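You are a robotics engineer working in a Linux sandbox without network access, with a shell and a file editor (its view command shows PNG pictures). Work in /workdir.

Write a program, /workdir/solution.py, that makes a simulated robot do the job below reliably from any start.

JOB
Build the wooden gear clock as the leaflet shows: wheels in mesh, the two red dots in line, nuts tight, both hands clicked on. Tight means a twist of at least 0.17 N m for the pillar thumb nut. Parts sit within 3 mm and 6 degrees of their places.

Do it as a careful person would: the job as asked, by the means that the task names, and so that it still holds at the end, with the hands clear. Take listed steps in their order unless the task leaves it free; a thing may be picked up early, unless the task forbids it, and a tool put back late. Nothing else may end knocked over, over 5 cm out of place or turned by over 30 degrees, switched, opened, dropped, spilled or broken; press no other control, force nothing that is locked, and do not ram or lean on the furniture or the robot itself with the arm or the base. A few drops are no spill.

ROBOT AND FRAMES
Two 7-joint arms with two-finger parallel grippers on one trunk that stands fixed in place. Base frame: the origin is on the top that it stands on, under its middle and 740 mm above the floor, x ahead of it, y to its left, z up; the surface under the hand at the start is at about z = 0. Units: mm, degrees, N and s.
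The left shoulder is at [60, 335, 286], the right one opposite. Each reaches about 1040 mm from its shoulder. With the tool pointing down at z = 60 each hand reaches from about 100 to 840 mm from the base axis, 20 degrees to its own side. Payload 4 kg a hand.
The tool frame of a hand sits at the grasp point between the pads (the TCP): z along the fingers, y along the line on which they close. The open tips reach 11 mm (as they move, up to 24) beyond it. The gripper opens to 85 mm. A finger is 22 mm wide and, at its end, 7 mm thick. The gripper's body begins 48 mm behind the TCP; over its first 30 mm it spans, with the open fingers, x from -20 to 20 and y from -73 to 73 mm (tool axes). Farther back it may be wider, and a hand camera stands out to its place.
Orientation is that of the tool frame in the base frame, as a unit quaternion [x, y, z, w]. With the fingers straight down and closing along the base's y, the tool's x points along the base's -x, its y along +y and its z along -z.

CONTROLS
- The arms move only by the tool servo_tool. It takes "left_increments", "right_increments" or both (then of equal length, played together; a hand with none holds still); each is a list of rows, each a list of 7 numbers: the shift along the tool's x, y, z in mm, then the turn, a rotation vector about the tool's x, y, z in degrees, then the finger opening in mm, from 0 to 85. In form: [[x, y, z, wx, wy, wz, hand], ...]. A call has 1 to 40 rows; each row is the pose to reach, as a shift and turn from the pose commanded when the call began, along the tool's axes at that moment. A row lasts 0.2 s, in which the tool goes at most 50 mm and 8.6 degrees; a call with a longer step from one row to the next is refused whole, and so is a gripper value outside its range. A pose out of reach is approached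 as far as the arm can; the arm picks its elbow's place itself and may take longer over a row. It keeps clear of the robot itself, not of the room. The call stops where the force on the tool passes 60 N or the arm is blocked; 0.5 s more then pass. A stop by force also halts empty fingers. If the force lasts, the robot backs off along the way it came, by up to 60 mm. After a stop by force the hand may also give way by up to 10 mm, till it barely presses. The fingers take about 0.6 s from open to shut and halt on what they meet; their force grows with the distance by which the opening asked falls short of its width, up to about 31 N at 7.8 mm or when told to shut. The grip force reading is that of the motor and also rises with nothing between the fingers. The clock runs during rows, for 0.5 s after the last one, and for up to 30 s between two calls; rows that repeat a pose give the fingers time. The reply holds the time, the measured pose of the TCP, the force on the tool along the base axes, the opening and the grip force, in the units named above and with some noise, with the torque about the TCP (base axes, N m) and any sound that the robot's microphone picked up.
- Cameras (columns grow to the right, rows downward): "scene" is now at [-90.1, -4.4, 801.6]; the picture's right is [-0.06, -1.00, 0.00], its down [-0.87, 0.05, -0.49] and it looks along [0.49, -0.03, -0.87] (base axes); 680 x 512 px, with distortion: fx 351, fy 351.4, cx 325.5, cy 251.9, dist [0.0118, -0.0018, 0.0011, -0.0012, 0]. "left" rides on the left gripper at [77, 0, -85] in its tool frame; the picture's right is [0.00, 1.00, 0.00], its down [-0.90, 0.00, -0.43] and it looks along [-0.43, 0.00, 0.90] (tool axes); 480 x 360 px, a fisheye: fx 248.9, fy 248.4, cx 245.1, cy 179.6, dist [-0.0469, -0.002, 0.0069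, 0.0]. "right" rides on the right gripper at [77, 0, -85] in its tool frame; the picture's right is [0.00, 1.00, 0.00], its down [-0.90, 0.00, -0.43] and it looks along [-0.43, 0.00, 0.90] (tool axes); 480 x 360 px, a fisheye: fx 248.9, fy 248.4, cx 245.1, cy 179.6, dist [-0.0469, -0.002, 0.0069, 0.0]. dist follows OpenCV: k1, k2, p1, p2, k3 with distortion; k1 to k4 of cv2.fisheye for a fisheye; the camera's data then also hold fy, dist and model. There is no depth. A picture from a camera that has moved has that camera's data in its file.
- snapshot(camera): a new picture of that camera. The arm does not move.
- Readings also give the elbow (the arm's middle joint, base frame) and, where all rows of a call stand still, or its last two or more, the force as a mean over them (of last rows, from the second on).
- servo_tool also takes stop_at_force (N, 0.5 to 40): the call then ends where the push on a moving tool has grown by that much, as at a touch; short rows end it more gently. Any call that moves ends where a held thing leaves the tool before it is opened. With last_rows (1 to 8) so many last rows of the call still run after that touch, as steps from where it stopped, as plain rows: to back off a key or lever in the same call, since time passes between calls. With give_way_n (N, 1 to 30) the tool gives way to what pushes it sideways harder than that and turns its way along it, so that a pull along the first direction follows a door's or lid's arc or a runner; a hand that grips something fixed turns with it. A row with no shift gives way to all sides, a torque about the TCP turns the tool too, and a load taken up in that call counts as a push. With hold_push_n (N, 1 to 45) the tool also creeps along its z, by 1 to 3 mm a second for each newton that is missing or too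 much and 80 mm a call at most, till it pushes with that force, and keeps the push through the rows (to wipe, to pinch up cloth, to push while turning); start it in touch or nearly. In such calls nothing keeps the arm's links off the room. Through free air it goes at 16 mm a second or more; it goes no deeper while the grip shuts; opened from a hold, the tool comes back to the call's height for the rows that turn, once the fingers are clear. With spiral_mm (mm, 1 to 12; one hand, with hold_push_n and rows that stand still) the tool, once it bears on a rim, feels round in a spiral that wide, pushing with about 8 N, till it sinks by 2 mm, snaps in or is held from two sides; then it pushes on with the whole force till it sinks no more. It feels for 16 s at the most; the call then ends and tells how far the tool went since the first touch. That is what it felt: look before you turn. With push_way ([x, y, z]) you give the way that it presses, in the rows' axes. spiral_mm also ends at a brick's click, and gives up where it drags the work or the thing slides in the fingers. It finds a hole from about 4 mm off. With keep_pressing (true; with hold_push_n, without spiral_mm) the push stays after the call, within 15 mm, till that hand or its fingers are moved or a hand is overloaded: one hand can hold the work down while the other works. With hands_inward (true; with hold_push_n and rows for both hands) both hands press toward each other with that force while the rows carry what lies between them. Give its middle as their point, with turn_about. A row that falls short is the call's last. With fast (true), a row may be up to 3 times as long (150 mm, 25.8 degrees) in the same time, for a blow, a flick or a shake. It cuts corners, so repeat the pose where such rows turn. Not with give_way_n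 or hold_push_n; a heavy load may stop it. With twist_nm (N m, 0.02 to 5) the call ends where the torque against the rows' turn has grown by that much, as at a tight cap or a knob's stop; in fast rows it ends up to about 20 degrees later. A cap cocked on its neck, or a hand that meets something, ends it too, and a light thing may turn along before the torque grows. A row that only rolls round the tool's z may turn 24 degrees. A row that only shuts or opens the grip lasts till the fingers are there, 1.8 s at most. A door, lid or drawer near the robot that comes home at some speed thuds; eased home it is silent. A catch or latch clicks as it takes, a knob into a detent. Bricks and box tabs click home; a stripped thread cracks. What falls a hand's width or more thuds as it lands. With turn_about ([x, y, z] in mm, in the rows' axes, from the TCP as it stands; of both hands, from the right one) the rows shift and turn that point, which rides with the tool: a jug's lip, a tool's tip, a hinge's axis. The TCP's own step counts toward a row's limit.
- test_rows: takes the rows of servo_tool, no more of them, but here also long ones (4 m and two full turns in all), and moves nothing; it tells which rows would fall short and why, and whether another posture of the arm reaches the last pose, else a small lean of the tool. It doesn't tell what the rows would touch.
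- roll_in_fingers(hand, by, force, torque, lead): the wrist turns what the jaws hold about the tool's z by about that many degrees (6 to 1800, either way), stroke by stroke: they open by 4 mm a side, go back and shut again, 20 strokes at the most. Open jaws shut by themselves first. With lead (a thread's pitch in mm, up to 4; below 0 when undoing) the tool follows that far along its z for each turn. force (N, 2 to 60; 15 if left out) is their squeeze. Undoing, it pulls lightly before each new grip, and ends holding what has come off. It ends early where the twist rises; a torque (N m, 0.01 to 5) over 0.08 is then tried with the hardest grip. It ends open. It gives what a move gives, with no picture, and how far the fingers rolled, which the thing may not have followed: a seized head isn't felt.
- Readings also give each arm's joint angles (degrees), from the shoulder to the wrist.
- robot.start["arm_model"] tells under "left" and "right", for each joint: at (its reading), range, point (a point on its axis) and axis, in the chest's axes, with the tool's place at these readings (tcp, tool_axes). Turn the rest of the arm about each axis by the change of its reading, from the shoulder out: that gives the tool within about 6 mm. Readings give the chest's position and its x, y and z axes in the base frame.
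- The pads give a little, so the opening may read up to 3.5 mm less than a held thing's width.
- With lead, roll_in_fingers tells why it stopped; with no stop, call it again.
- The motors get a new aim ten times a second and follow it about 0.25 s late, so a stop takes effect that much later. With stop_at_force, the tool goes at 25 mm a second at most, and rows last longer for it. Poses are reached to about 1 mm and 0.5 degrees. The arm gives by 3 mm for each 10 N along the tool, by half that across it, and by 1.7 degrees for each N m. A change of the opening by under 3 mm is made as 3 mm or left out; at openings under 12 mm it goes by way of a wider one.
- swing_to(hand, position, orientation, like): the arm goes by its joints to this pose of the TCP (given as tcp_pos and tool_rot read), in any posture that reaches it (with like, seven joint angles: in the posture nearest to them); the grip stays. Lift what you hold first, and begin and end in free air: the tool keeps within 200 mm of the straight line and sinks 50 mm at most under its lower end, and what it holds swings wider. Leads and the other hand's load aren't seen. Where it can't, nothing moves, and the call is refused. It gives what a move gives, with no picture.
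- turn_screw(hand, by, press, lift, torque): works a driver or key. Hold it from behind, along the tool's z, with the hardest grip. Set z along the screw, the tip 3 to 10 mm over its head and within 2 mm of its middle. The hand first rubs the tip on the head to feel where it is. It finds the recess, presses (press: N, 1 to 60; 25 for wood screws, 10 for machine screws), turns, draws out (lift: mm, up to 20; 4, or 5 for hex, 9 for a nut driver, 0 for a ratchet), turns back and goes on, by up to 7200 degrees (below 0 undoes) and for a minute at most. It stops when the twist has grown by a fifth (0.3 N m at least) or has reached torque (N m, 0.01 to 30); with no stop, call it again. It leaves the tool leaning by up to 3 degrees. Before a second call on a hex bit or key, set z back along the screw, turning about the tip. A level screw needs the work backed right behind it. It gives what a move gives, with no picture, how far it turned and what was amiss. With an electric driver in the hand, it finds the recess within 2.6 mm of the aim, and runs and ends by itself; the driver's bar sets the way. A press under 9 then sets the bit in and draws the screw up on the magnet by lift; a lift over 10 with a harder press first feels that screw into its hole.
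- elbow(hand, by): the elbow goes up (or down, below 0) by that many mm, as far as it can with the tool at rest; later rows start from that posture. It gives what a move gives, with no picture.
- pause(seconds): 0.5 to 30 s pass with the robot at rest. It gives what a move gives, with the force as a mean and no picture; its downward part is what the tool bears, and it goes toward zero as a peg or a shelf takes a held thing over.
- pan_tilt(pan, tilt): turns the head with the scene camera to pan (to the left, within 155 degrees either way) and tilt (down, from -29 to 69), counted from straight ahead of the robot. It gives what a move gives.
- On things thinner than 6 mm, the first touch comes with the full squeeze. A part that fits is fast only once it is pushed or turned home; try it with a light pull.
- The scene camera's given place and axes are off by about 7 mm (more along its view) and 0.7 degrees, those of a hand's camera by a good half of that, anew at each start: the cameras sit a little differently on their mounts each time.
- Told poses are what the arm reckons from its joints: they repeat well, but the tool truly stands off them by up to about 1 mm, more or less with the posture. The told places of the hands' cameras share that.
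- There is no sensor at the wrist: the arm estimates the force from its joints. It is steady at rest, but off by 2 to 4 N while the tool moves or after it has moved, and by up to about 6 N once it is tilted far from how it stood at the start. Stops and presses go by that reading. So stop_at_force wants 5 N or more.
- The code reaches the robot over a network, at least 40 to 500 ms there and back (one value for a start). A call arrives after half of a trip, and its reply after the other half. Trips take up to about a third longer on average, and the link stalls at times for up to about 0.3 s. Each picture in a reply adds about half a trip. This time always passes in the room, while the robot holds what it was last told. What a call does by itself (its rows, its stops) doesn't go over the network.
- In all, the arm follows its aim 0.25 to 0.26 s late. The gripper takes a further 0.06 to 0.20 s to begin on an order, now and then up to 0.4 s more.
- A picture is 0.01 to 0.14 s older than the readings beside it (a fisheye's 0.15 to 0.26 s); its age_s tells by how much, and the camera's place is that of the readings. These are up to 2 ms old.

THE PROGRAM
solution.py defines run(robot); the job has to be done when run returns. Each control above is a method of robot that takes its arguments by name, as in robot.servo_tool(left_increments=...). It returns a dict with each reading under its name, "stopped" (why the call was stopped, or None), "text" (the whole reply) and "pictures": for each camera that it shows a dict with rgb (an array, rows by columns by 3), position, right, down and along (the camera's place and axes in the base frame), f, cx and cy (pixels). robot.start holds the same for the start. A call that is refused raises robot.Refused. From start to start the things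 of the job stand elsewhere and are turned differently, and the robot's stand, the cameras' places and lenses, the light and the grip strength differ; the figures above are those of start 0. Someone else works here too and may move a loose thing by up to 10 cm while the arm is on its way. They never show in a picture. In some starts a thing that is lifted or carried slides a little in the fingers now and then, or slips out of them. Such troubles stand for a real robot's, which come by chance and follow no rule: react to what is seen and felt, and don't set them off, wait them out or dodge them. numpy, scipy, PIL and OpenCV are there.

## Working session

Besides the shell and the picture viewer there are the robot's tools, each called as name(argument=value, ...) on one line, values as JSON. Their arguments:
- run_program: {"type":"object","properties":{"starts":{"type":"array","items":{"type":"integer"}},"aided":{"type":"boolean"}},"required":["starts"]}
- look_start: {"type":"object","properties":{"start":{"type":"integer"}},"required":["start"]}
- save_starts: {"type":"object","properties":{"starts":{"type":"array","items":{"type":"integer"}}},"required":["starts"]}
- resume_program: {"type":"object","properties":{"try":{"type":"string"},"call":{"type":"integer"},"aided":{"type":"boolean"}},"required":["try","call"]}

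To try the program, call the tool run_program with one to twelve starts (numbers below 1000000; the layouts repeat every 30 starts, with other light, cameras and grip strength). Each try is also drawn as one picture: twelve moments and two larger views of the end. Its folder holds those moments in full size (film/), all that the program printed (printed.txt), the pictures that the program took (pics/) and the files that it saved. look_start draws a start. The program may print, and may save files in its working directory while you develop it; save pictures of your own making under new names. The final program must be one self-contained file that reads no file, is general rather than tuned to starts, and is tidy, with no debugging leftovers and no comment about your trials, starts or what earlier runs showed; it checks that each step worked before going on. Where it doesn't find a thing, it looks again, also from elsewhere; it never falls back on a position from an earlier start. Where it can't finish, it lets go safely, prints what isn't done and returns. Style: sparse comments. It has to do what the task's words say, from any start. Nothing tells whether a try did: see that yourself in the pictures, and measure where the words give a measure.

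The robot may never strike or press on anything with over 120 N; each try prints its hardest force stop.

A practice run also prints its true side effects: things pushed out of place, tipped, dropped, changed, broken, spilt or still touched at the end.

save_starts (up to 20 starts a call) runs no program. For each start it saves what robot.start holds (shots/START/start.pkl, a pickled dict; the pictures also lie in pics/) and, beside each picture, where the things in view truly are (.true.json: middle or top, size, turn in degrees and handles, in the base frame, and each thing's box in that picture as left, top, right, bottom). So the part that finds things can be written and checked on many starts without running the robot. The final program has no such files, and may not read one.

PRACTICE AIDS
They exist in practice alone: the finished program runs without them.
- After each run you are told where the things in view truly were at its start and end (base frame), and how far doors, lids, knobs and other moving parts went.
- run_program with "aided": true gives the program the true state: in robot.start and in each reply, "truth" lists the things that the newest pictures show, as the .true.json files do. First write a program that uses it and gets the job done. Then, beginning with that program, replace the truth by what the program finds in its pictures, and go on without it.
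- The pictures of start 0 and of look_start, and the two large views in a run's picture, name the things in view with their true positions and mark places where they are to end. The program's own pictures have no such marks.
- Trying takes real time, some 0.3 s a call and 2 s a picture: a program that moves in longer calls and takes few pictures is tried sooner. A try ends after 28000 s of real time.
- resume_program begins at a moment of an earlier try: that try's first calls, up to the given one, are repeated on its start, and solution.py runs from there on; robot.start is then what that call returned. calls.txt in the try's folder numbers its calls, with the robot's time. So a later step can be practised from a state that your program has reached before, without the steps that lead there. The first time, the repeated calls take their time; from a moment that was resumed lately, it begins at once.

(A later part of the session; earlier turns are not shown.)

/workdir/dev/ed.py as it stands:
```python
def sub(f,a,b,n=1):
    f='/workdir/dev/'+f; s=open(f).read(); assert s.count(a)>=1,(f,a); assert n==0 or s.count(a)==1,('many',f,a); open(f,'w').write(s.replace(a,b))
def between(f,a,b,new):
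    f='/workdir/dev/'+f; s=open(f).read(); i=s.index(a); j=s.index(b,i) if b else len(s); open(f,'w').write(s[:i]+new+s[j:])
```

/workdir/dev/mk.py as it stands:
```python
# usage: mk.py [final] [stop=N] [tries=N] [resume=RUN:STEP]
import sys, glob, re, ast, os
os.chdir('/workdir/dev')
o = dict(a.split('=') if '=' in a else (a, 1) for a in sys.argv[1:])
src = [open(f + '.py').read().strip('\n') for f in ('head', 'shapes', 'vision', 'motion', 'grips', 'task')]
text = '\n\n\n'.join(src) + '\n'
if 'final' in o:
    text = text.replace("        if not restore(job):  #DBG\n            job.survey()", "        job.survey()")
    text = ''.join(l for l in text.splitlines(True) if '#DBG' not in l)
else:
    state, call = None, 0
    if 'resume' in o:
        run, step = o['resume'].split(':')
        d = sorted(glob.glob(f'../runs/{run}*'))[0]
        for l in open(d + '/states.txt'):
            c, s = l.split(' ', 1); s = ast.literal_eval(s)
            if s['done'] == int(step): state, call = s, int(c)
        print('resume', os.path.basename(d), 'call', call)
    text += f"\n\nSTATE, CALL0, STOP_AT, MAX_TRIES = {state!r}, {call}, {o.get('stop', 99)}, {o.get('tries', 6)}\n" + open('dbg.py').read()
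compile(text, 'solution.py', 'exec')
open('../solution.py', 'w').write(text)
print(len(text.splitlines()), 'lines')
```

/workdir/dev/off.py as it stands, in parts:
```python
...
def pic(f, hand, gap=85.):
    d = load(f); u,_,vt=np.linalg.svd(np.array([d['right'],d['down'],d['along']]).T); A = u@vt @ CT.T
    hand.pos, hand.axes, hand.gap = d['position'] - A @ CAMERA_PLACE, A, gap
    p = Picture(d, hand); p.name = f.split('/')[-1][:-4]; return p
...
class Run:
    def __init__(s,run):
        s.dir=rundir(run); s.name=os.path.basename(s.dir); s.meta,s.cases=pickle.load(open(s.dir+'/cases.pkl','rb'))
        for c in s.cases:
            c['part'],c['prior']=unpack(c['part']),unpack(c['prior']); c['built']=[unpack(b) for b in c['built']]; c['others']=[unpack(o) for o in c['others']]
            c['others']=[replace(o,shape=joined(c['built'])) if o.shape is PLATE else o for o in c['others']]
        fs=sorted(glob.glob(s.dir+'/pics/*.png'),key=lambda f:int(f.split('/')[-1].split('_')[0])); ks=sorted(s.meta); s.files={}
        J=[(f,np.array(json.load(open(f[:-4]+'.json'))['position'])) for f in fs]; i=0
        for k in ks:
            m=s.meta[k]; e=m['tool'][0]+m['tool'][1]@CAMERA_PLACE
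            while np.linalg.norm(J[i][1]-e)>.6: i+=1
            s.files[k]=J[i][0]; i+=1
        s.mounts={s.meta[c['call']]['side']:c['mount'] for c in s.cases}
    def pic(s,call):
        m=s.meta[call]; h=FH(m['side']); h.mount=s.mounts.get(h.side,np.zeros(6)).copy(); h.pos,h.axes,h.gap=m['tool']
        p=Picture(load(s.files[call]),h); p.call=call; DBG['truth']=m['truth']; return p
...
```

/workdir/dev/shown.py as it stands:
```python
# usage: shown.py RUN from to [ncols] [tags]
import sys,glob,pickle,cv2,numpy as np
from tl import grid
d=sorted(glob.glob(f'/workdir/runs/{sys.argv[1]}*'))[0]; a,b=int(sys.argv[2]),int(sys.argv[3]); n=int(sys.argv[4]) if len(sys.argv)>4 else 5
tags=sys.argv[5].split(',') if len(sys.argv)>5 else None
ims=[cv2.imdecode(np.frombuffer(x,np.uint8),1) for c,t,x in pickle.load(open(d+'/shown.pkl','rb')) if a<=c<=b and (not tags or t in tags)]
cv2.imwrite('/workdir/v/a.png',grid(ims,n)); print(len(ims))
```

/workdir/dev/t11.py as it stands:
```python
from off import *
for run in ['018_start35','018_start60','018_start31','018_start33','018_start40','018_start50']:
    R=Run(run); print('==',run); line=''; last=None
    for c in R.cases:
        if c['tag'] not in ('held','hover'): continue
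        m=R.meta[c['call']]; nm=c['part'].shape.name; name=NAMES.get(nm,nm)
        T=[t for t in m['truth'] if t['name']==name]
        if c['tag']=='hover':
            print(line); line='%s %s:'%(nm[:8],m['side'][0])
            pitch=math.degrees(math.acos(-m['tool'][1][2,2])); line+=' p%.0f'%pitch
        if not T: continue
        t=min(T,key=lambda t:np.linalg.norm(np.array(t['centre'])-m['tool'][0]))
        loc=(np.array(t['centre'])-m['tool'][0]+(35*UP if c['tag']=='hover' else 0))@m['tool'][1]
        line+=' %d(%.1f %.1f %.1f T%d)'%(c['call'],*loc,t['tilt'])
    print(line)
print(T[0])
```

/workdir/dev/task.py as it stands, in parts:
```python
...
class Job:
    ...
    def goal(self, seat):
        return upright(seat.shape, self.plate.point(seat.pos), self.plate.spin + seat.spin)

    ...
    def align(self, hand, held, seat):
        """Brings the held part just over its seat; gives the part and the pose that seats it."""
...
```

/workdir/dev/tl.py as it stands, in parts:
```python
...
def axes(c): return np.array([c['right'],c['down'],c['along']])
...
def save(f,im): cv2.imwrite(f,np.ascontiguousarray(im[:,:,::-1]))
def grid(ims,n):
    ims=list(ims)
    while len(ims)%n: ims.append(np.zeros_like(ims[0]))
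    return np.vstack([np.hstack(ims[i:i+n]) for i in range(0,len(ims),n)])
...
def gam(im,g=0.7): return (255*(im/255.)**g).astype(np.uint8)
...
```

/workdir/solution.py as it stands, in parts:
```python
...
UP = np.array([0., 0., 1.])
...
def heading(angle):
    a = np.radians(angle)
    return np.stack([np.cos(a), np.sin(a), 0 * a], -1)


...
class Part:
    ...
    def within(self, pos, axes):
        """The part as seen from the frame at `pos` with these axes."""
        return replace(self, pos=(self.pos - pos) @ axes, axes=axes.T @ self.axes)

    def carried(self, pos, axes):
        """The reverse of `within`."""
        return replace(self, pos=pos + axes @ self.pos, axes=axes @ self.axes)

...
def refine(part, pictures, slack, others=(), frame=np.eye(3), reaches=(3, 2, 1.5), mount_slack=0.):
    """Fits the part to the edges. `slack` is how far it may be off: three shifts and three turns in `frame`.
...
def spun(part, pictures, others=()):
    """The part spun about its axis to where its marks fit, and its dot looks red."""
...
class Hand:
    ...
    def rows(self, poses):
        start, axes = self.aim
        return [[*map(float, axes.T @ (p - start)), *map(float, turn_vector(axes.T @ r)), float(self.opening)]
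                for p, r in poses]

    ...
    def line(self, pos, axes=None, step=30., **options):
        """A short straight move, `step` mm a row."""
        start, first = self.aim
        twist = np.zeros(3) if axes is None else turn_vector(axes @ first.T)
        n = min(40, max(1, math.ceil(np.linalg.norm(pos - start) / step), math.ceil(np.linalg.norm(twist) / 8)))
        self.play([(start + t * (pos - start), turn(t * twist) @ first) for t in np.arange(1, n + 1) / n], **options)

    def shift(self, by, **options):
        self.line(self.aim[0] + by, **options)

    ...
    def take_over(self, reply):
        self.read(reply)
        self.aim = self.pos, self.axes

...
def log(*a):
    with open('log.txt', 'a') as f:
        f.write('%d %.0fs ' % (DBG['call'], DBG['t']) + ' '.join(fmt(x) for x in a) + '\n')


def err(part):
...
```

```bash
cd /workdir/dev; python3 - <<'E'
from ed import *
sub('off.py',"""            while np.linalg.norm(J[i][1]-e)>.6: i+=1
            s.files[k]=J[i][0]; i+=1""","""            d=[np.linalg.norm(j[1]-e) for j in J[i:i+14]]
            n=next((n for n,x in enumerate(d) if x<.6),int(np.argmin(d)))
            if d[n]>.6: print('loose match',k,d[n])
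            s.files[k]=J[i+n][0]; i+=n+1""")
E
python3 t11.py
```

```text
loose match 9 1.9075768018028787
loose match 13 1.883348615258946
loose match 17 1.8983211232365464
loose match 21 1.9102950111579164
loose match 25 1.6516720492116415
loose match 29 2.0170734748328694
loose match 33 2.10195969893141
loose match 37 1.8908874285443882
loose match 41 1.9099805445216411
loose match 47 1.009432307199243
loose match 51 0.9805246067083717
loose match 55 0.9738100355550638
loose match 59 0.9491902162874679
loose match 63 0.7563064409619257
loose match 67 0.6075229097014732
loose match 71 0.8144851959949913
loose match 75 0.7303831661161079
loose match 79 1.041306819227328
loose match 85 2.050366848457993
loose match 89 1.9201486701574306
loose match 95 1.0078943339897466
loose match 99 0.69143736923482
loose match 103 0.8032818454660023
loose match 107 0.81584762536107
loose match 111 1.0287582415808827
loose match 115 0.6367098425726163
loose match 121 2.039377715266913
loose match 125 1.862854198964906
loose match 129 1.9727234509708866
loose match 133 1.9363960518555157
loose match 137 2.110045047493183
loose match 141 1.7788755354590737
loose match 145 1.7819952726779615
loose match 153 1.6131472695191977
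loose match 157 1.8611983762188329
loose match 165 1.8333926772043019
loose match 169 1.7719272024980153
loose match 189 1.724697045831967
loose match 193 1.713722874228886
loose match 197 1.7577745383693317
loose match 201 1.8175241256712915
loose match 209 1.7857239670644869
loose match 213 1.744174201906667
loose match 224 1.6780165231984845
loose match 228 1.4804193413434066
loose match 232 1.4669388170127062
loose match 236 1.8729271112681063
loose match 240 1.6523226264041007
loose match 248 1.5123197546292613
loose match 252 1.6623189189911824
loose match 260 1.5826103765905044
loose match 264 1.7497406883865807
loose match 270 0.8964862703771649
loose match 274 1.1833762589192436
loose match 278 0.9509840357366185
loose match 282 0.8855883242251573
loose match 286 0.9118301636849854
loose match 290 1.0799947845599562
loose match 296 1.7834677179791223
loose match 300 2.0296705470676253
loose match 304 1.7401901287359756
loose match 308 1.701972364472786
loose match 312 2.038772223092452
loose match 316 1.804455430722566
loose match 320 1.7790474190343213
loose match 328 1.7991183070237966
loose match 332 1.7712282889868305
loose match 352 1.9074971495031987
loose match 358 1.065433205780345
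loose match 362 0.9917599171764572
loose match 366 0.9503388094388686
loose match 374 1.0838205413639384
loose match 378 0.8523150248167389
loose match 392 0.9153823492552199
loose match 396 0.7361975917240616
loose match 400 0.8580294399080379
loose match 404 1.1536450941337064
loose match 412 0.8117303313191897
loose match 416 1.2734928414204594
loose match 424 0.7627873604092844
loose match 428 1.221663859882663
loose match 432 0.9485781597113804
loose match 436 0.9197379319851479
loose match 444 0.8379179129391976
loose match 448 0.8108101182557431
loose match 459 0.669722262608205
loose match 463 0.9357841219964803
loose match 467 0.7623849471900149
loose match 471 0.8088097737252867
loose match 479 0.9601853724420366
loose match 483 1.0084526968632295
loose match 491 0.8035607821961875
loose match 495 0.7959481653289162
loose match 503 1.0425752919537663
loose match 511 0.9405597852909899
loose match 515 0.858881284196533
loose match 523 0.8811480621344132
loose match 527 1.2667195135593554
loose match 535 0.6124293938250793
loose match 538 0.7961866192017203
loose match 566 0.8405082903672946
loose match 574 0.6089520929573451
loose match 578 1.1500666529869044
loose match 586 0.7536929787914488
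loose match 590 0.808435045663398
loose match 598 0.860418951052513
loose match 602 0.9453916398501572
loose match 613 0.8524239818051903
loose match 617 1.2356494085342655
loose match 657 0.8225301206882845
loose match 661 0.6198721694769228
loose match 665 0.9027128565963176
loose match 669 0.8632545726186188
loose match 677 0.8970969760244166
loose match 681 0.7669078441518816
loose match 689 0.6408877786268736
loose match 693 0.8604240072769902
loose match 704 0.9542817232391422
loose match 708 0.8900808873161674
loose match 758 1.0229722689236416
loose match 762 0.9310802978214582
loose match 766 0.715411833468993
loose match 770 1.1484146038290364
loose match 778 0.7637348085741508
loose match 790 0.9110057586262043
loose match 800 1.1344952415679868
loose match 808 0.6001506789701346
loose match 820 0.6622200747040944
loose match 828 63.32558941580029Traceback (most recent call last):
  File "/workdir/dev/t11.py", line 3, in <module>
    R=Run(run); print('==',run); line=''; last=None
  File "/workdir/dev/off.py", line 34, in __init__
    n=next((n for n,x in enumerate(d) if x<.6),int(np.argmin(d)))
                                                   ~~~~~~~~~^^^
    return _wrapfunc(a, 'argmin', axis=axis, out=out, **kwds)
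    return _wrapit(obj, method, *args, **kwds)
    result = getattr(arr, method)(*args, **kwds)
ValueError: attempt to get argmin of an empty sequence
```

```bash
cd /workdir/dev; python3 - <<'E'
from ed import *
sub('off.py',"if x<.6)","if x<4)")
sub('off.py',"if d[n]>.6:","if d[n]>4:")
E
python3 t11.py; cat ../runs/018_start35/pics/886_right.json 2>/dev/null | head -50 | tr -d '\n ' 
```

```text
== 018_start35

cannon p l: p0 145(-1.1 0.8 22.2 T0) 153(-2.1 0.5 22.3 T1) 157(-2.0 0.8 22.4 T1) 165(-2.0 0.5 21.8 T1) 169(-2.2 0.1 21.5 T1)
arbor pi l: p0 201(-1.2 1.7 18.9 T0) 209(-1.8 0.6 18.5 T0) 213(-1.4 0.7 19.0 T0)
minute w l: p8 240(3.6 1.2 24.9 T0) 248(2.6 0.8 25.2 T1) 252(2.8 -0.1 24.7 T1)
hour whe l: p0 320(-0.1 1.0 18.5 T0) 328(-1.3 -0.3 18.0 T0) 332(-0.2 0.1 18.4 T1)
ring pil r: p8 366(2.5 -0.1 18.5 T0) 374(3.1 0.2 18.5 T0) 378(3.0 -0.1 19.1 T1)
ring pil r: p8 404(3.6 -0.1 19.3 T0) 412(2.1 -0.3 19.3 T1) 416(1.7 0.5 19.8 T1)
ring pil r: p16 436(6.8 -0.7 21.0 T0) 444(6.6 -0.2 20.1 T0) 448(6.4 0.3 20.2 T1)
chapter  r: p0 471(0.4 92.0 16.5 T0) 479(-0.5 91.8 16.7 T0) 483(0.6 92.1 17.1 T0)
thumb nu r: p16 503(-7.5 0.6 22.0 T0) 511(-6.9 -0.1 22.6 T1) 515(-7.1 0.3 22.6 T1) 523(-7.3 0.7 22.5 T0) 527(-7.3 0.3 23.1 T0)
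thumb nu r: p16 578(6.2 -0.2 21.8 T0) 586(7.4 0.3 20.8 T1) 590(7.4 0.0 21.2 T1) 598(7.1 -0.4 21.9 T0) 602(7.1 0.4 21.6 T0)
thumb nu r: p8 669(3.9 -0.2 21.5 T0) 677(3.5 -0.8 21.7 T0) 681(3.3 -0.5 21.8 T0) 689(2.9 0.2 21.6 T1) 693(3.2 0.2 21.7 T1)
short ha r: p0 770(17.6 -0.7 22.1 T0) 778(17.5 -0.6 21.7 T0) 782(17.5 -0.3 20.8 T0)
long han r: p0 808(34.5 0.3 23.2 T0) 816(32.3 0.3 23.1 T0) 820(32.8 0.1 23.6 T0) 828(32.6 0.4 23.7 T0) 832(32.5 -0.0 23.6 T0)
== 018_start60

cannon p l: p0 92(1.8 0.8 21.0 T0) 100(2.1 -0.0 21.5 T0) 104(1.7 0.2 21.3 T0)
arbor pi l: p8 124(4.9 1.1 19.4 T0) 132(4.4 0.4 20.0 T0) 136(3.9 0.3 20.7 T0)
arbor pi l: p40 176(-0.5 0.1 27.9 T99) 184(-3.9 -0.1 30.4 T3) 188(-3.6 -0.5 29.7 T2)
minute w l: p8 215(-2.9 -0.8 24.6 T0) 223(-2.9 -0.2 24.4 T0) 227(-3.2 0.0 24.7 T1)
hour whe l: p0 251(1.1 -1.1 18.3 T0) 259(1.1 0.1 18.8 T0) 263(0.3 0.1 18.8 T1)
ring pil r: p8 285(3.6 -0.3 19.8 T0) 293(1.8 -0.7 19.7 T1) 297(1.8 -0.6 18.9 T1)
ring pil r: p16 317(-5.0 -0.4 20.4 T0) 325(-5.8 -0.1 20.5 T0) 329(-5.3 0.2 20.2 T0)
ring pil r: p8 349(-2.6 -0.6 19.2 T0) 357(-2.9 0.3 19.9 T0) 361(-3.2 -0.0 20.1 T0)
chapter  r: p0 381(0.6 -92.3 16.6 T0) 389(0.8 -92.1 16.4 T0) 393(0.3 -91.7 16.5 T0)
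thumb nu r: p16 413(-5.8 -0.9 21.6 T0) 421(-6.2 -0.9 22.5 T0) 425(-6.5 -0.6 22.3 T0)
thumb nu r: p8 444(2.4 -0.6 21.7 T0) 452(3.2 -0.1 21.3 T0) 456(3.2 0.4 21.2 T0) 464(3.1 -0.6 22.2 T1) 468(2.9 -0.2 21.0 T0)
thumb nu r: p0 522(-1.0 0.9 20.2 T0) 530(-1.1 -0.0 20.4 T1) 534(-0.6 0.7 21.0 T0)
thumb nu r: p16 644(-5.4 -0.2 20.8 T0) 652(-5.1 0.3 21.5 T0) 656(-5.0 -0.4 21.2 T15) 664(-6.4 -0.1 19.6 T1) 668(-6.0 0.3 20.3 T1) 688(-5.7 -0.2 20.2 T1) 692(-6.2 -0.4 20.6 T1)
thumb nu r: p16 740(-5.5 0.0 21.8 T0) 748(-7.1 -0.4 22.5 T0) 752(-6.7 -0.6 22.2 T1)
thumb nu r: p16 779(-5.5 -0.2 21.6 T0) 787(-6.0 -0.7 21.6 T0) 791(-6.0 -0.4 22.1 T16) 799(-6.4 -0.8 21.8 T1) 803(-7.3 -0.2 21.6 T0) 823(-6.5 -0.2 21.0 T1) 827(-6.4 -0.4 21.6 T1)
== 018_start31

cannon p l: p0 152(0.4 0.9 20.9 T0) 160(0.5 -0.0 21.0 T0) 164(0.6 0.3 21.4 T0)
arbor pi l: p16 187(5.7 0.5 19.0 T0) 195(4.6 -0.3 18.8 T0) 199(5.0 0.1 18.1 T5)
== 018_start33

cannon p l: p0 160(0.1 0.7 20.7 T0) 168(0.2 -0.2 20.4 T0) 172(0.2 -0.0 20.3 T0)
arbor pi l: p0 204(-0.6 1.0 18.7 T0) 212(-1.2 0.3 18.6 T0) 216(-0.9 -0.3 18.3 T0)
minute w l: p8 240(2.7 1.5 23.8 T0) 248(2.9 0.1 24.7 T0) 252(3.4 -0.4 23.8 T0) 260(3.6 0.3 24.4 T0) 264(3.1 0.1 24.4 T0)
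hour whe l: p0 288(-0.8 1.1 16.7 T0) 296(-0.4 0.4 17.1 T0) 300(-0.4 0.2 16.9 T1)
ring pil r: p0 334(0.3 0.7 18.5 T0) 342(0.4 0.1 18.9 T0) 346(0.5 0.2 18.9 T0) 354(0.1 0.0 18.6 T0) 358(-0.0 -0.1 18.7 T0)
ring pil r: p16 384(-8.8 0.9 19.5 T11) 392(-10.1 -0.1 18.4 T8) 396(-9.9 -0.1 18.3 T1)
ring pil r: p16 428(-6.4 -0.0 20.6 T0) 436(-6.7 0.3 19.8 T0) 440(-6.5 0.5 20.2 T1)
chapter  r: p0 460(0.5 -92.1 16.6 T0) 468(0.3 -92.3 16.8 T0) 472(-0.3 -92.2 16.7 T0)
thumb nu r: p8 492(-3.5 -0.3 21.4 T0) 500(-3.3 -0.1 22.2 T0) 504(-2.8 -0.3 22.7 T0) 512(-3.3 -0.1 22.5 T0) 516(-2.8 -0.4 22.8 T0)
thumb nu r: p16 573(5.6 -0.2 20.3 T0) 581(6.0 -0.4 20.8 T0) 585(6.1 -0.4 21.1 T0) 593(5.7 -0.1 20.9 T0) 597(5.4 -0.7 20.3 T0)
thumb nu r: p8 673(2.7 0.6 21.5 T0) 681(2.9 0.2 22.3 T0) 685(2.1 -0.2 21.8 T0)
short ha r: p0 735(16.7 1.1 22.1 T0) 743(16.0 -0.3 22.0 T0) 747(16.1 -0.6 22.6 T0)
long han r: p0 773(32.9 -0.3 23.1 T0) 781(31.0 0.5 25.3 T1) 785(31.0 0.3 25.7 T2)
long han r: p0 812(32.7 -1.0 23.9 T0) 820(31.7 0.6 24.3 T0) 824(32.5 0.4 24.0 T0)
long han r: p0 851(32.5 -0.4 23.5 T0)
== 018_start40

cannon p l: p0 144(-0.1 -1.2 21.4 T0) 152(-0.2 0.3 17.9 T0) 156(-0.4 0.3 17.4 T10) 164(-0.2 -0.3 17.6 T10) 168(-0.4 0.1 16.9 T10) 188(-0.8 -0.4 17.1 T10) 192(-0.0 0.5 17.2 T10)
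cannon p l: p0 240(0.5 -1.0 21.3 T0) 248(-0.3 0.0 21.7 T2) 252(0.4 0.2 21.4 T2)
cannon p r: p60 338(2.2 0.3 39.5 T103)
== 018_start50

cannon p l: p0 92(0.2 0.1 22.4 T0) 100(0.3 -0.0 21.8 T0) 104(0.8 0.4 22.3 T0) 112(0.4 -0.1 22.2 T0) 116(-0.1 -0.2 22.3 T0)
arbor pi l: p45 136(0.1 -0.4 30.5 T99) 144(1.0 0.1 31.2 T2) 148(1.1 0.1 31.2 T2) 153(0.8 -0.4 31.0 T2) 157(1.1 -0.0 30.8 T2) 165(1.1 -0.6 30.8 T2) 169(0.3 -0.8 30.7 T1)
arbor pi r: p40 209(-2.7 0.2 29.4 T99) 218(-1.3 0.3 27.8 T2) 222(-1.3 0.3 28.2 T3)
{'name': 'brass arbor pin', 'centre': [288.0, 83.0, 53.0], 'size': [18.0, 18.0, 36.0], 'yaw': 103.0, 'tilt': 3, 'foot_top_z': [34.0, 71.0]}
{"position":[325.4,-55.1,208.9],"right":[0.4653,-0.8851,0.0002],"down":[-0.7998,-0.4203,0.4285],"along":[-0.3793,-0.1995,-0.9036],"f":248.9,"cx":245.1,"cy":179.6,"fy":248.4,"dist":[-0.0469,-0.002,0.0069,0.0],"model":"fisheye","age_s":0.2}
```

```bash
cd /workdir/dev; cp task.py task_v1.py; python3 mk.py resume=018_start35:0 stop=10 tries=2; cat >> ../solution.py <<'E'

OFFS = iter([heading(a) * 2.5 for a in (0., 100., 200., 300., 45., 150., 250., 20., 130., 220., 0., 90., 180., 270., 0., 90.)])
def in_hand(self, hand, held, picture):
    part = held.carried(hand.pos, hand.axes)
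    if 0 < part.shape.period < 360:
        part = spun(part, [picture])
    wide = part.shape.radius > 40
    fit = refine(part, [picture], (.1, .1, .1, wide, wide, 3), frame=hand.axes, reaches=(3, 2, 1.5))
    return fit.within(hand.pos, hand.axes)
Job.in_hand = in_hand
def insert(self, hand, held, seat):
    held, pose = self.align(hand, held, seat)
    def state(tag):
        now = held.carried(hand.pos, hand.axes)
        log(tag, now.pos[2] - self.plate.pos[2], now.pos - self.goal(seat).pos, hand.force, 'gap', hand.gap)
    for k in range(2):
        off = next(OFFS) if k == 0 else 0 * UP
        hand.line(pose.pos + off + UP * (seat.entry + 2 - seat.pos[2]), pose.axes, step=5)
        state('over')
        way = (hand.axes.T @ -UP).tolist()
        o = self.robot.servo_tool(**{hand.side + '_increments': hand.rows([hand.aim] * 2)}, hold_push_n=9, spiral_mm=4, push_way=way)
        hand.take_over(o)
        log('TEXT', ' | '.join(l for l in o['text'].splitlines() if not l.startswith(('left_', 'right_', 'chest', 'head', 'time'))))
        state('spiral')
        self.robot.snapshot(camera=hand.side)
        log('   truth', err(held.carried(hand.pos, hand.axes)), err(self.plate))
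        if held.carried(hand.pos, hand.axes).pos[2] - self.plate.pos[2] < seat.entry - 1.8:
            break
        hand.shift(UP * 5, step=5)
    return held
Job.insert = insert
Job.screw_down = lambda *a: None
E
```

```text
resume 018_start35 call 79
1594 lines
```

resume_program(try="018_start35", call=79, aided=true)

```text
start 35: the program ran to its end; ended at 923 s after 480 calls; force stops 0; side effects: none; picture: runs/019_start35/film.png
truly, at the start (base frame, mm): walnut back plate middle [315.0, -58.0, 35.0], turned -1.0 degrees; brass arbor pin middle [345.0, 144.0, 30.0], turned 123.0 degrees; cannon pinion middle [390.0, 131.0, 44.0], turned -91.0 degrees; minute wheel middle [280.0, 243.0, 30.0], turned -91.0 degrees; hour wheel middle [402.0, 241.0, 38.0], turned -91.0 degrees; chapter ring middle [403.0, -325.0, 23.0], turned -90.0 degrees; ring pillar middle [248.0, -225.0, 27.0], turned -90.0 degrees; ring pillar middle [219.0, -391.0, 24.0], turned 166.0 degrees; ring pillar middle [266.0, -379.0, 24.0], turned -75.0 degrees; pillar thumb nut middle [248.0, -265.0, 21.0], turned -90.0 degrees; pillar thumb nut middle [248.0, -345.0, 21.0], turned -90.0 degrees; pillar thumb nut middle [204.0, -499.0, 6.0], turned -68.0 degrees; short black pointer middle [388.0, -299.0, 23.0], turned -90.0 degrees; long black pointer middle [404.0, -351.0, 23.0], turned -90.0 degrees; gear clock leaflet middle [600.0, 41.0, 133.0], turned -86.0 degrees; wheel rack middle [341.0, 197.0, 13.0], turned -91.0 degrees
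truly, at the end (base frame, mm): walnut back plate middle [297.0, -68.0, 35.0], turned -8.0 degrees; brass arbor pin middle [249.0, -104.0, 41.0], turned 125.0 degrees; cannon pinion middle [297.0, -68.0, 59.0], turned -110.0 degrees; minute wheel middle [249.0, -104.0, 43.0], turned -103.0 degrees; hour wheel middle [297.0, -69.0, 60.0], turned -111.0 degrees; chapter ring middle [297.0, -68.0, 58.0], turned -9.0 degrees; ring pillar middle [372.0, -13.0, 43.0], turned -109.0 degrees; ring pillar middle [307.0, -160.0, 43.0], turned 144.0 degrees; pillar thumb nut middle [212.0, -31.0, 72.0], turned -103.0 degrees; pillar thumb nut middle [372.0, -13.0, 72.0], turned -99.0 degrees; pillar thumb nut middle [204.0, -499.0, 6.0], turned -68.0 degrees; short black pointer middle [388.0, -299.0, 23.0], turned -90.0 degrees; long black pointer middle [404.0, -351.0, 23.0], turned -90.0 degrees; green cloth middle [232.0, 579.0, 17.0], its own corners [[191.0, 694.0, 1.0], [220.0, 602.0, 1.0], [348.0, 483.0, 1.0], [168.0, 542.0, 1.0]], 25% lying open; chapter ring board middle [363.0, -325.0, 12.0], turned -90.0 degrees; wheel rack middle [341.0, 197.0, 13.0], turned -91.0 degrees
Stopped at dev stop.
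Not fitted: thumb nut, short hand, long hand.
```

```bash
cd /workdir; grep -e TEXT -e over -e spiral -e truth -e TROUBLE -e DONE -e 'seated' runs/019_start35/log.txt | grep -v hover | cut -c1-330
```

```text
158 262s over 68.4 [2.64 0.01 35.4] [0.10 0.60 -1.00] gap 15.2
159 270s TEXT left joints allow a turn about the tool's z of: [190.0, -270.0] | the left tool went since the first touch: [-4.0, 0.2, -34.8] | stopped in row 2 (left hand): it sank and bears again, or is held from two sides; the commanded pose is now the measured one
159 270s spiral 31.9 [-1.36 0.21 -1.12] [-1.80 -0.30 1.50] gap 14.8
160 270s    truth ERR[0.10 -0.80 -0.60] T0 S-11.9 ERR[1.40 -0.80 0.50] T0 S-0.1
166 277s seated? [-0.54 0.01 -0.40] 26.2 0.57 ERR[1.20 -0.30 0.10] T0 S15.1
166 277s DONE cannon pinion
191 312s over 32.6 [-0.36 3.01 9.64] [-0.80 -1.40 0.70] gap 10.0
192 317s TEXT left joints allow a turn about the tool's z of: [190.0, -260.0] | the left tool went since the first touch: [-2.2, -0.7, -8.1] | stopped in row 2 (left hand): it sank and bears again, or is held from two sides; the commanded pose is now the measured one
192 317s spiral 22.4 [-1.96 1.40 -0.56] [-0.30 -0.60 1.10] gap 10.0
193 317s    truth ERR[0.20 -1.40 -0.40] T0 ERR[1.50 -1.20 0.50] T0 S0.8
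199 325s seated? [-0.19 -0.03 -0.11] -0.00 0.60 ERR[1.00 -1.30 0.10] T0
199 325s DONE arbor pin
228 364s over 60.5 [-2.00 -0.72 27.5] [0.60 -1.40 -0.30] gap 27.2
229 376s TEXT left joints allow a turn about the tool's z of: [190.0, -250.0] | the left tool went since the first touch: [-9.4, -2.3, -0.9]
229 376s spiral 32.0 [-10.5 -3.47 -1.04] [4.80 -6.00 4.40] gap 27.2
230 376s    truth ERR[0.50 -0.50 -0.40] T0 S-2.8 ERR[8.80 3.90 0.50] T0 S1.1
236 385s seated? [-0.66 0.17 -0.50] 61.7 0.80 ERR[1.20 -0.40 0.10] T0 S-2.6
236 385s DONE minute wheel
309 500s over 87.7 [1.25 -2.40 45.7] [-1.60 -0.30 0.00] gap 22.8
310 508s TEXT left joints allow a turn about the tool's z of: [200.0, -270.0] | the left tool went since the first touch: [-2.9, 4.2, -6.0] | stopped in row 2 (left hand): it sank and bears again, or is held from two sides; the commanded pose is now the measured one
310 508s spiral 79.1 [-0.75 0.99 37.1] [-0.40 -0.70 0.90] gap 22.8
311 508s    truth ERR[0.50 -0.30 0.10] T0 S-10.4 ERR[0.40 -0.50 0.50] T0 S-0.3
317 516s seated? [-0.23 0.13 6.87] 60.1 0.51 ERR[0.30 -1.40 0.90] T5 S-11.6
317 516s TROUBLE hour wheel it has not gone all the way down
348 559s over 87.1 [2.17 1.67 45.1] [0.40 -1.00 1.40] gap 22.8
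349 566s TEXT right joints allow a turn about the tool's z of: [310.0, -180.0] | the right tool went since the first touch: [0.2, -3.9, -6.1] | stopped in row 2 (right hand): it sank and bears again, or is held from two sides; the commanded pose is now the measured one
349 566s spiral 79.1 [2.50 -1.57 37.1] [-1.10 -0.20 1.60] gap 22.8
350 566s    truth ERR[-0.50 0.30 0.70] T1 S-9.9 ERR[-1.10 1.10 0.10] T0 S0.6
356 573s seated? [-0.10 0.04 0.69] 54.6 0.68 ERR[-0.40 -0.10 0.30] T0 S-10.4
356 573s DONE hour wheel
381 606s over 72.4 [-2.01 0.67 41.4] [1.90 -0.40 1.20] gap 17.5
382 613s TEXT right joints allow a turn about the tool's z of: [260.0, -200.0] | the right tool went since the first touch: [0.3, -2.2, -39.1] | stopped in row 2 (right hand): it sank and bears again, or is held from two sides; the commanded pose is now the measured one
382 613s spiral 29.4 [-0.98 -0.06 -1.59] [0.60 -1.10 1.40] gap 16.8
383 613s    truth ERR[-0.10 -0.10 -1.50] T1 ERR[0.70 -0.20 0.10] T0 S-0.5
389 621s seated? [0.18 0.01 -0.67] -0.00 0.43 ERR[-0.10 0.20 -0.60] T0
389 621s DONE ring pillar
414 658s over 71.7 [-1.06 -2.59 40.7] [-0.20 -0.30 2.40] gap 16.8
415 666s TEXT right joints allow a turn about the tool's z of: [170.0, -330.0] | the right tool went since the first touch: [-0.1, 1.1, -39.3] | stopped in row 2 (right hand): it sank and bears again, or is held from two sides; the commanded pose is now the measured one
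415 666s spiral 29.3 [-0.99 -1.19 -1.66] [0.60 -1.10 2.20] gap 16.8
416 666s    truth ERR[-0.50 -0.50 -1.60] T0 ERR[0.30 -0.50 0.10] T0 S-0.4
422 674s seated? [0.09 0.11 -0.62] -0.00 0.47 ERR[0.00 -0.40 -0.50] T0
422 674s DONE ring pillar
447 708s over 72.1 [2.35 0.25 41.1] [-0.20 -1.10 0.90] gap 18.0
448 716s TEXT right joints allow a turn about the tool's z of: [190.0, -300.0] | the right tool went since the first touch: [-4.2, -0.3, -39.8] | stopped in row 2 (right hand): it sank and bears again, or is held from two sides; the commanded pose is now the measured one
448 716s spiral 29.0 [-1.54 0.52 -2.01] [0.20 -0.90 2.30] gap 16.8
449 716s    truth ERR[-1.60 0.50 -1.90] T2 ERR[0.10 0.40 0.10] T0 S0.4
455 724s seated? [-0.00 0.00 0.40] 0.00 0.50 ERR[-0.20 -0.30 0.50] T0
455 724s DONE ring pillar
480 761s over 72.4 [-1.67 2.07 17.4] [1.00 -1.80 0.00] gap 25.5
481 766s TEXT right joints allow a turn about the tool's z of: [220.0, -250.0] | the right tool went since the first touch: [0.2, -2.0, -16.3] | stopped in row 2 (right hand): it sank and bears again, or is held from two sides; the commanded pose is now the measured one
481 766s spiral 55.2 [-0.41 0.33 0.16] [-1.10 -0.60 2.10] gap 26.0
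482 766s    truth ERR[-0.20 -0.40 -5.80] T7 S-0.5 ERR[0.30 0.20 0.10] T0 S-0.7
488 774s seated? [-0.44 0.23 -0.24] 0.39 0.95 ERR[-0.80 -0.80 -0.20] T0 S-0.1
488 774s DONE chapter ring
513 809s over 71.8 [-2.18 -1.81 5.28] [1.60 -0.30 0.70] gap 22.0
514 826s TEXT right joints allow a turn about the tool's z of: [320.0, -140.0] | the right tool went since the first touch: [4.1, 7.8, -6.0]
514 826s spiral 63.8 [2.22 6.42 -2.72] [-4.20 -1.80 7.30] gap 22.0
515 826s    truth ERR[-0.30 0.60 -2.70] T0 ERR[-3.70 -4.50 0.10] T0 S-1.4
521 834s seated? [0.21 0.31 0.20] -0.00 0.77 ERR[-0.10 -0.10 0.30] T0
521 834s DONE thumb nut
546 868s over 72.4 [2.53 0.57 5.85] [-0.70 -0.80 0.50] gap 20.5
547 885s TEXT right joints allow a turn about the tool's z of: [340.0, -150.0] | the right tool went since the first touch: [-10.7, 2.9, -6.0]
547 885s spiral 65.2 [-7.67 2.96 -1.35] [2.00 -7.60 7.70] gap 20.5
548 885s    truth ERR[-0.70 1.00 -1.30] T0 ERR[10.8 9.30 0.10] T0 S6.9
554 893s seated? [0.20 0.31 0.92] -0.00 0.73 ERR[-0.30 0.10 1.00] T0
554 893s DONE thumb nut
```

```bash
cd /workdir/dev; r=60; grep -v -e spare -e stock -e leaning ../runs/018_start$r/log.txt | cut -c1-200 | awk '/step 10 /,/step 13 /' | head -56; python3 shown.py 018_start60 630 700 6
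```

```text
580 1070s == step 10 thumb nut real 1789
614 1124s inspected left thumb nut [341.6 126.7 41.8] 89.8 95.6 0.27 ERR[3.70 7.10 -24.2] T0
640 1153s inspected right thumb nut [237.4 -373.4 -0.55] 0.00 -0.00 0.82 ERR[0.40 -0.40 -1.10] T0
641 1153s grip right 40 24.7 [237.3 -373.3 27.4] -52.5 -16
644 1158s hover [0.12 -0.31 -0.03] 0.67 ERR[0.50 -0.70 -1.10] T0
646 1162s closed 20.3 [0.78 0.47 -0.07] [0.60 0.20 -1.00]
652 1169s in hand [-7.80 0.00 26.8] [0.33 -0.16 0.24] [0.00 0.00 0.45] 0.52 | slid [3.32 -0.10 -5.45] [-0.10 -16.4 -0.76] 0.63 ERR[0.10 -0.80 -0.40] T0
652 1169s plate [-0.11 -0.09 0.00] 0.26 0.75 ERR[0.20 0.00 -0.30] T0 S0.1
652 1169s    near [0.29 -0.27 0.00] 0.49
656 1174s in hand [-4.48 -0.10 21.3] [-0.36 0.26 -0.18] [0.00 -0.00 1.11] 0.69 | slid [-0.16 0.30 -0.40] [-0.05 0.51 1.07] 0.69 ERR[0.40 0.40 5.70] T15
656 1174s plate [-0.10 0.47 0.00] -0.30 0.74 ERR[0.40 0.20 -0.30] T0 S-0.2
656 1174s    near [0.00 0.00 0.00] 0.00
658 1176s lowered 72.3 [-0.73 0.39 5.84] [1.70 1.30 -0.10] True
664 1180s in hand [-4.84 0.16 21.1] [-1.79 -0.10 -0.17] [0.00 -0.00 -0.34] 0.60 | slid [-5.17 -0.02 0.72] [-0.12 -11.6 -0.93] 0.54 ERR[-0.00 0.50 4.30] T1
664 1180s plate [0.42 -0.95 0.00] 0.55 0.74 ERR[0.90 -0.20 -0.30] T0 S-0.4
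664 1180s    near [0.18 0.20 0.00] 0.39
668 1185s in hand [-6.63 0.06 21.0] [-0.44 0.05 0.15] [-0.00 -0.00 0.35] 0.66 | slid [-2.34 0.15 2.32] [0.00 -1.65 0.06] 0.62 ERR[0.00 -0.50 4.30] T1
668 1185s plate [-0.15 -0.09 0.00] -0.01 0.74 ERR[0.90 -0.10 -0.30] T0 S-0.4
668 1185s    near [0.00 0.00 0.00] 0.00
670 1188s lowered 71.1 [-0.02 -0.11 4.64] [1.30 1.10 -2.50] True
673 1191s lowered 71.5 [0.06 -1.23 5.04] [0.90 1.50 -2.20] True
676 1194s lowered 73.7 [0.24 -0.37 7.23] [1.20 0.60 -2.60] True
679 1198s lowered 74.4 [0.24 1.43 7.93] [-0.40 1.40 -1.90] True
682 1201s lowered 74.2 [-1.26 0.34 7.73] [1.60 -0.30 -1.50] True
688 1205s in hand [-7.07 0.11 21.1] [0.27 -0.25 0.33] [0.00 -0.00 -0.29] 0.61 | slid [-2.82 -0.05 1.01] [-0.20 -11.9 -1.54] 0.55 ERR[0.10 -0.20 3.90] T1
688 1205s plate [-0.02 -0.64 0.00] 0.40 0.75 ERR[1.00 0.30 -0.30] T0 S0.0
688 1205s    near [0.22 0.27 0.00] 0.38
692 1209s in hand [-6.80 -0.14 21.4] [-0.77 -0.01 0.05] [0.00 0.00 -1.43] 0.65 | slid [-2.20 -0.03 1.55] [0.00 -1.43 -0.73] 0.61 ERR[0.40 -0.50 4.00] T1
692 1209s plate [-0.15 -0.62 0.00] -0.01 0.76 ERR[1.10 -0.00 -0.30] T0 S0.0
692 1209s    near [0.00 0.00 0.00] 0.00
694 1212s lowered 73.0 [-0.19 -0.76 6.48] [0.50 2.40 -2.60] True
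697 1215s lowered 73.6 [2.21 -0.96 7.08] [0.50 0.70 -2.40] True
700 1219s lowered 73.6 [2.07 0.31 7.07] [-0.10 0.70 -2.00] True
703 1222s lowered 73.6 [0.10 1.18 7.06] [0.80 1.40 -0.70] True
706 1225s lowered 73.4 [-0.73 1.01 6.87] [1.60 2.00 -2.00] True
709 1228s lowered 73.4 [-1.83 0.68 6.94] [2.90 0.90 -2.40] True
712 1232s lowered 70.7 [-1.52 -0.29 4.18] [1.80 1.60 -2.30] True
715 1235s lowered 73.7 [-0.91 -2.17 7.16] [0.30 1.50 -2.20] True
720 1247s TROUBLE thumb nut it does not go onto its seat
736 1262s inspected right thumb nut [238.8 -374.6 0.85] 0.00 0.01 0.75 ERR[0.80 -0.60 0.30] T0
737 1262s grip right 40 22.6 [238.7 -374.5 28.8] -52.5 -16
740 1265s hover [-0.31 -0.09 -0.10] 0.69 ERR[0.50 -0.70 0.30] T0
742 1269s closed 20.3 [0.35 -0.06 0.03] [-0.10 0.90 -2.40]
748 1276s in hand [-7.67 0.00 27.0] [-0.52 -0.26 0.05] [-0.00 -0.00 0.72] 0.49 | slid [1.88 -0.25 -4.84] [-0.18 -16.3 -1.33] 0.58 ERR[-0.00 0.20 0.90] T0
748 1276s plate [-2.56 -0.75 0.00] 0.20 0.77 ERR[0.70 -0.10 -0.30] T0 S0.2
748 1276s    near [-0.05 0.06 0.00] 0.48
752 1281s in hand [-8.19 -0.26 27.0] [0.17 0.16 0.15] [-0.00 0.00 -0.17] 0.56 | slid [3.30 0.15 -5.53] [-0.03 -16.0 -0.26] 0.67 ERR[0.40 0.40 0.40] T1
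752 1281s plate [-0.27 0.37 0.00] -0.29 0.72 ERR[0.40 0.30 -0.30] T0 S-0.1
752 1281s    near [0.00 0.00 0.00] 0.00
754 1284s lowered 74.2 [-0.66 -0.36 7.74] [0.80 0.90 -2.10] True
759 1296s TROUBLE thumb nut it cannot be seated as it lies in the fingers
775 1310s inspected right thumb nut [239.9 -376.8 0.29] 0.00 0.01 0.75 ERR[0.90 -0.80 -0.20] T0
776 1310s grip right 40 22.6 [239.8 -376.6 28.2] -52.5 -16
779 1314s hover [0.01 0.14 -0.06] 0.69 ERR[0.90 -0.70 -0.30] T0
781 1318s closed 20.3 [0.30 -0.01 -0.02] [1.20 0.70 -2.50]
787 1324s in hand [-7.67 0.00 26.9] [-0.59 -0.09 0.01] [-0.00 0.00 0.81] 0.53 | slid [1.78 -0.13 -4.83] [-0.09 -16.3 -0.68] 0.64 ERR[1.00 -0.20 -0.20] T0
15
```

View /workdir/v/a.png

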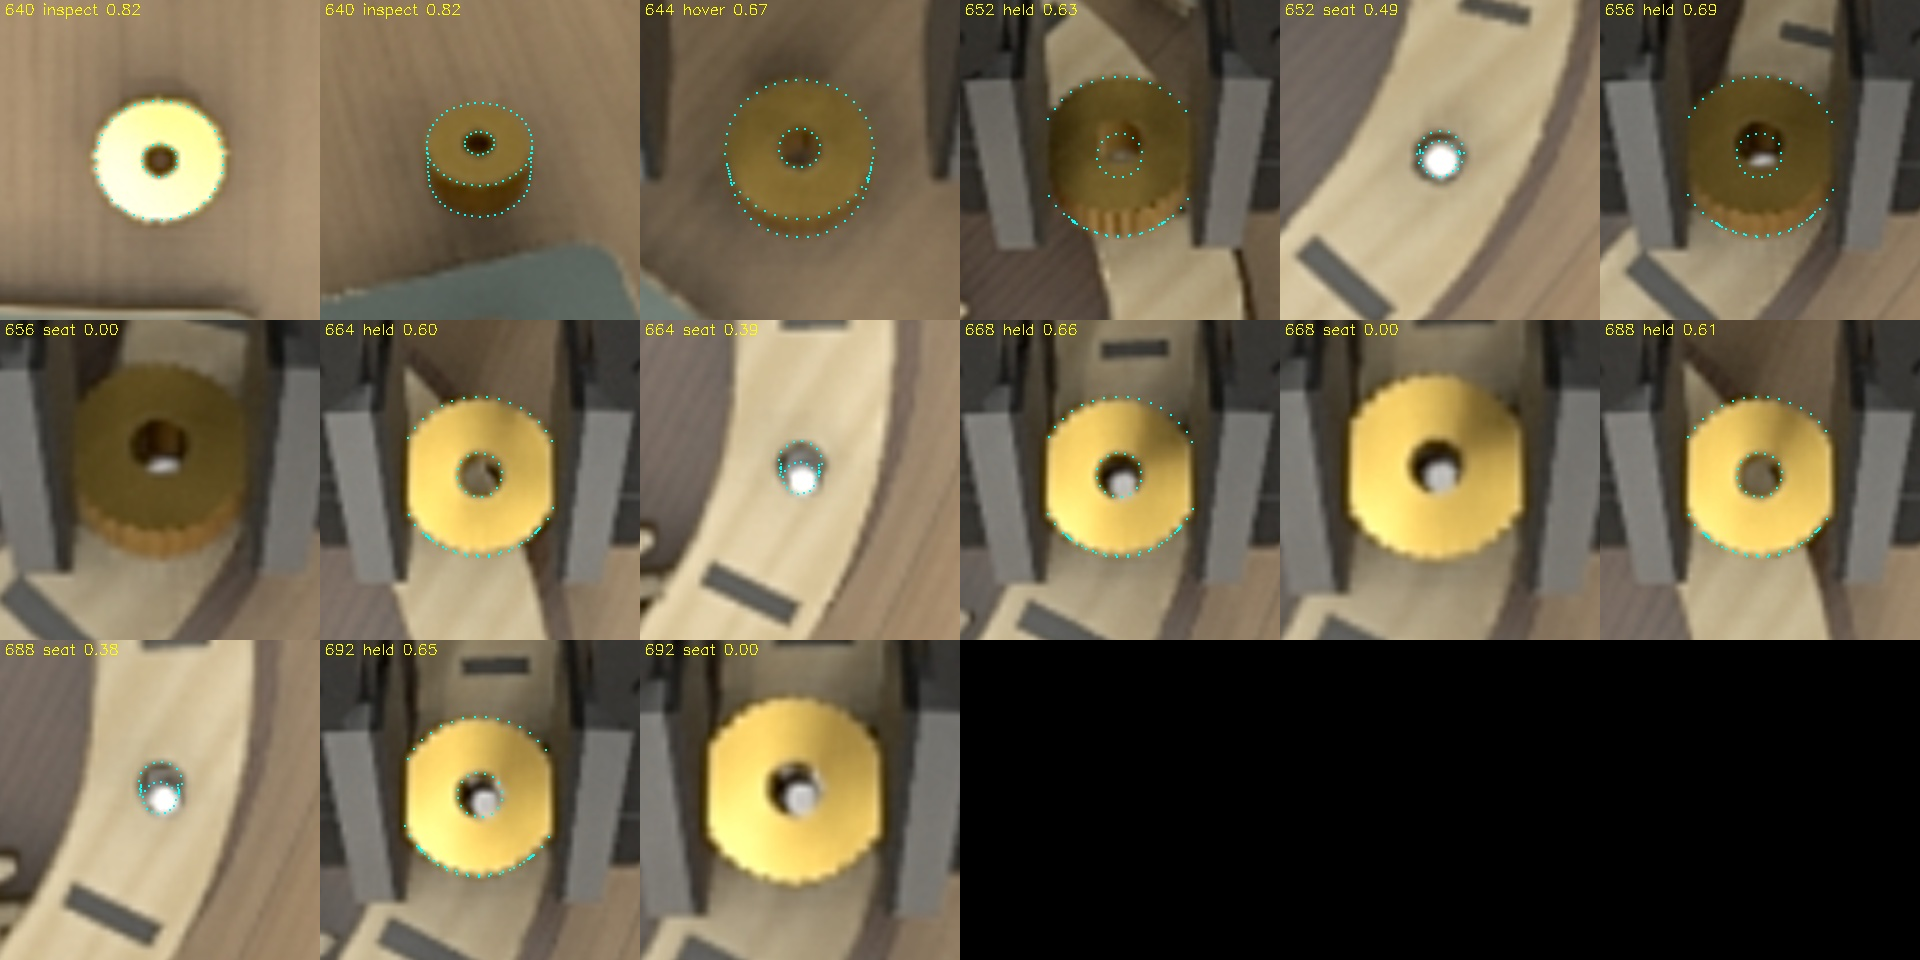

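```bash
cd /workdir/dev; cat > t12.py <<'E'
from off import *
R=Run('018_start35'); ims=[]
for c in R.cases:
    if c['tag']=='inspect' and c['part'].score>.45 and c['part'].shape.name in('long hand','chapter ring','hour wheel','thumb nut') :
        print(c['call'],c['part'].shape.name)
for k in (463,467,800,804,316,657):
    k=min(R.files,key=lambda j:abs(j-k)); ims.append(cv2.resize(gam(R.pic(k).rgb,.8)[::-1,::-1],None,fx=1.3,fy=1.3))
save('/workdir/v/a.png',grid(ims,3))
E
grep -n "def save" -A4 tl.py; python3 t12.py
```

```text
37:def save(f,im): cv2.imwrite(f,np.ascontiguousarray(im[:,:,::-1]))
38-def grid(ims,n):
39-    ims=list(ims)
40-    while len(ims)%n: ims.append(np.zeros_like(ims[0]))
41-    return np.vstack([np.hstack(ims[i:i+n]) for i in range(0,len(ims),n)])
312 hour wheel
316 hour wheel
463 chapter ring
467 chapter ring
495 thumb nut
499 thumb nut
570 thumb nut
574 thumb nut
661 thumb nut
665 thumb nut
800 long hand
804 long hand
```

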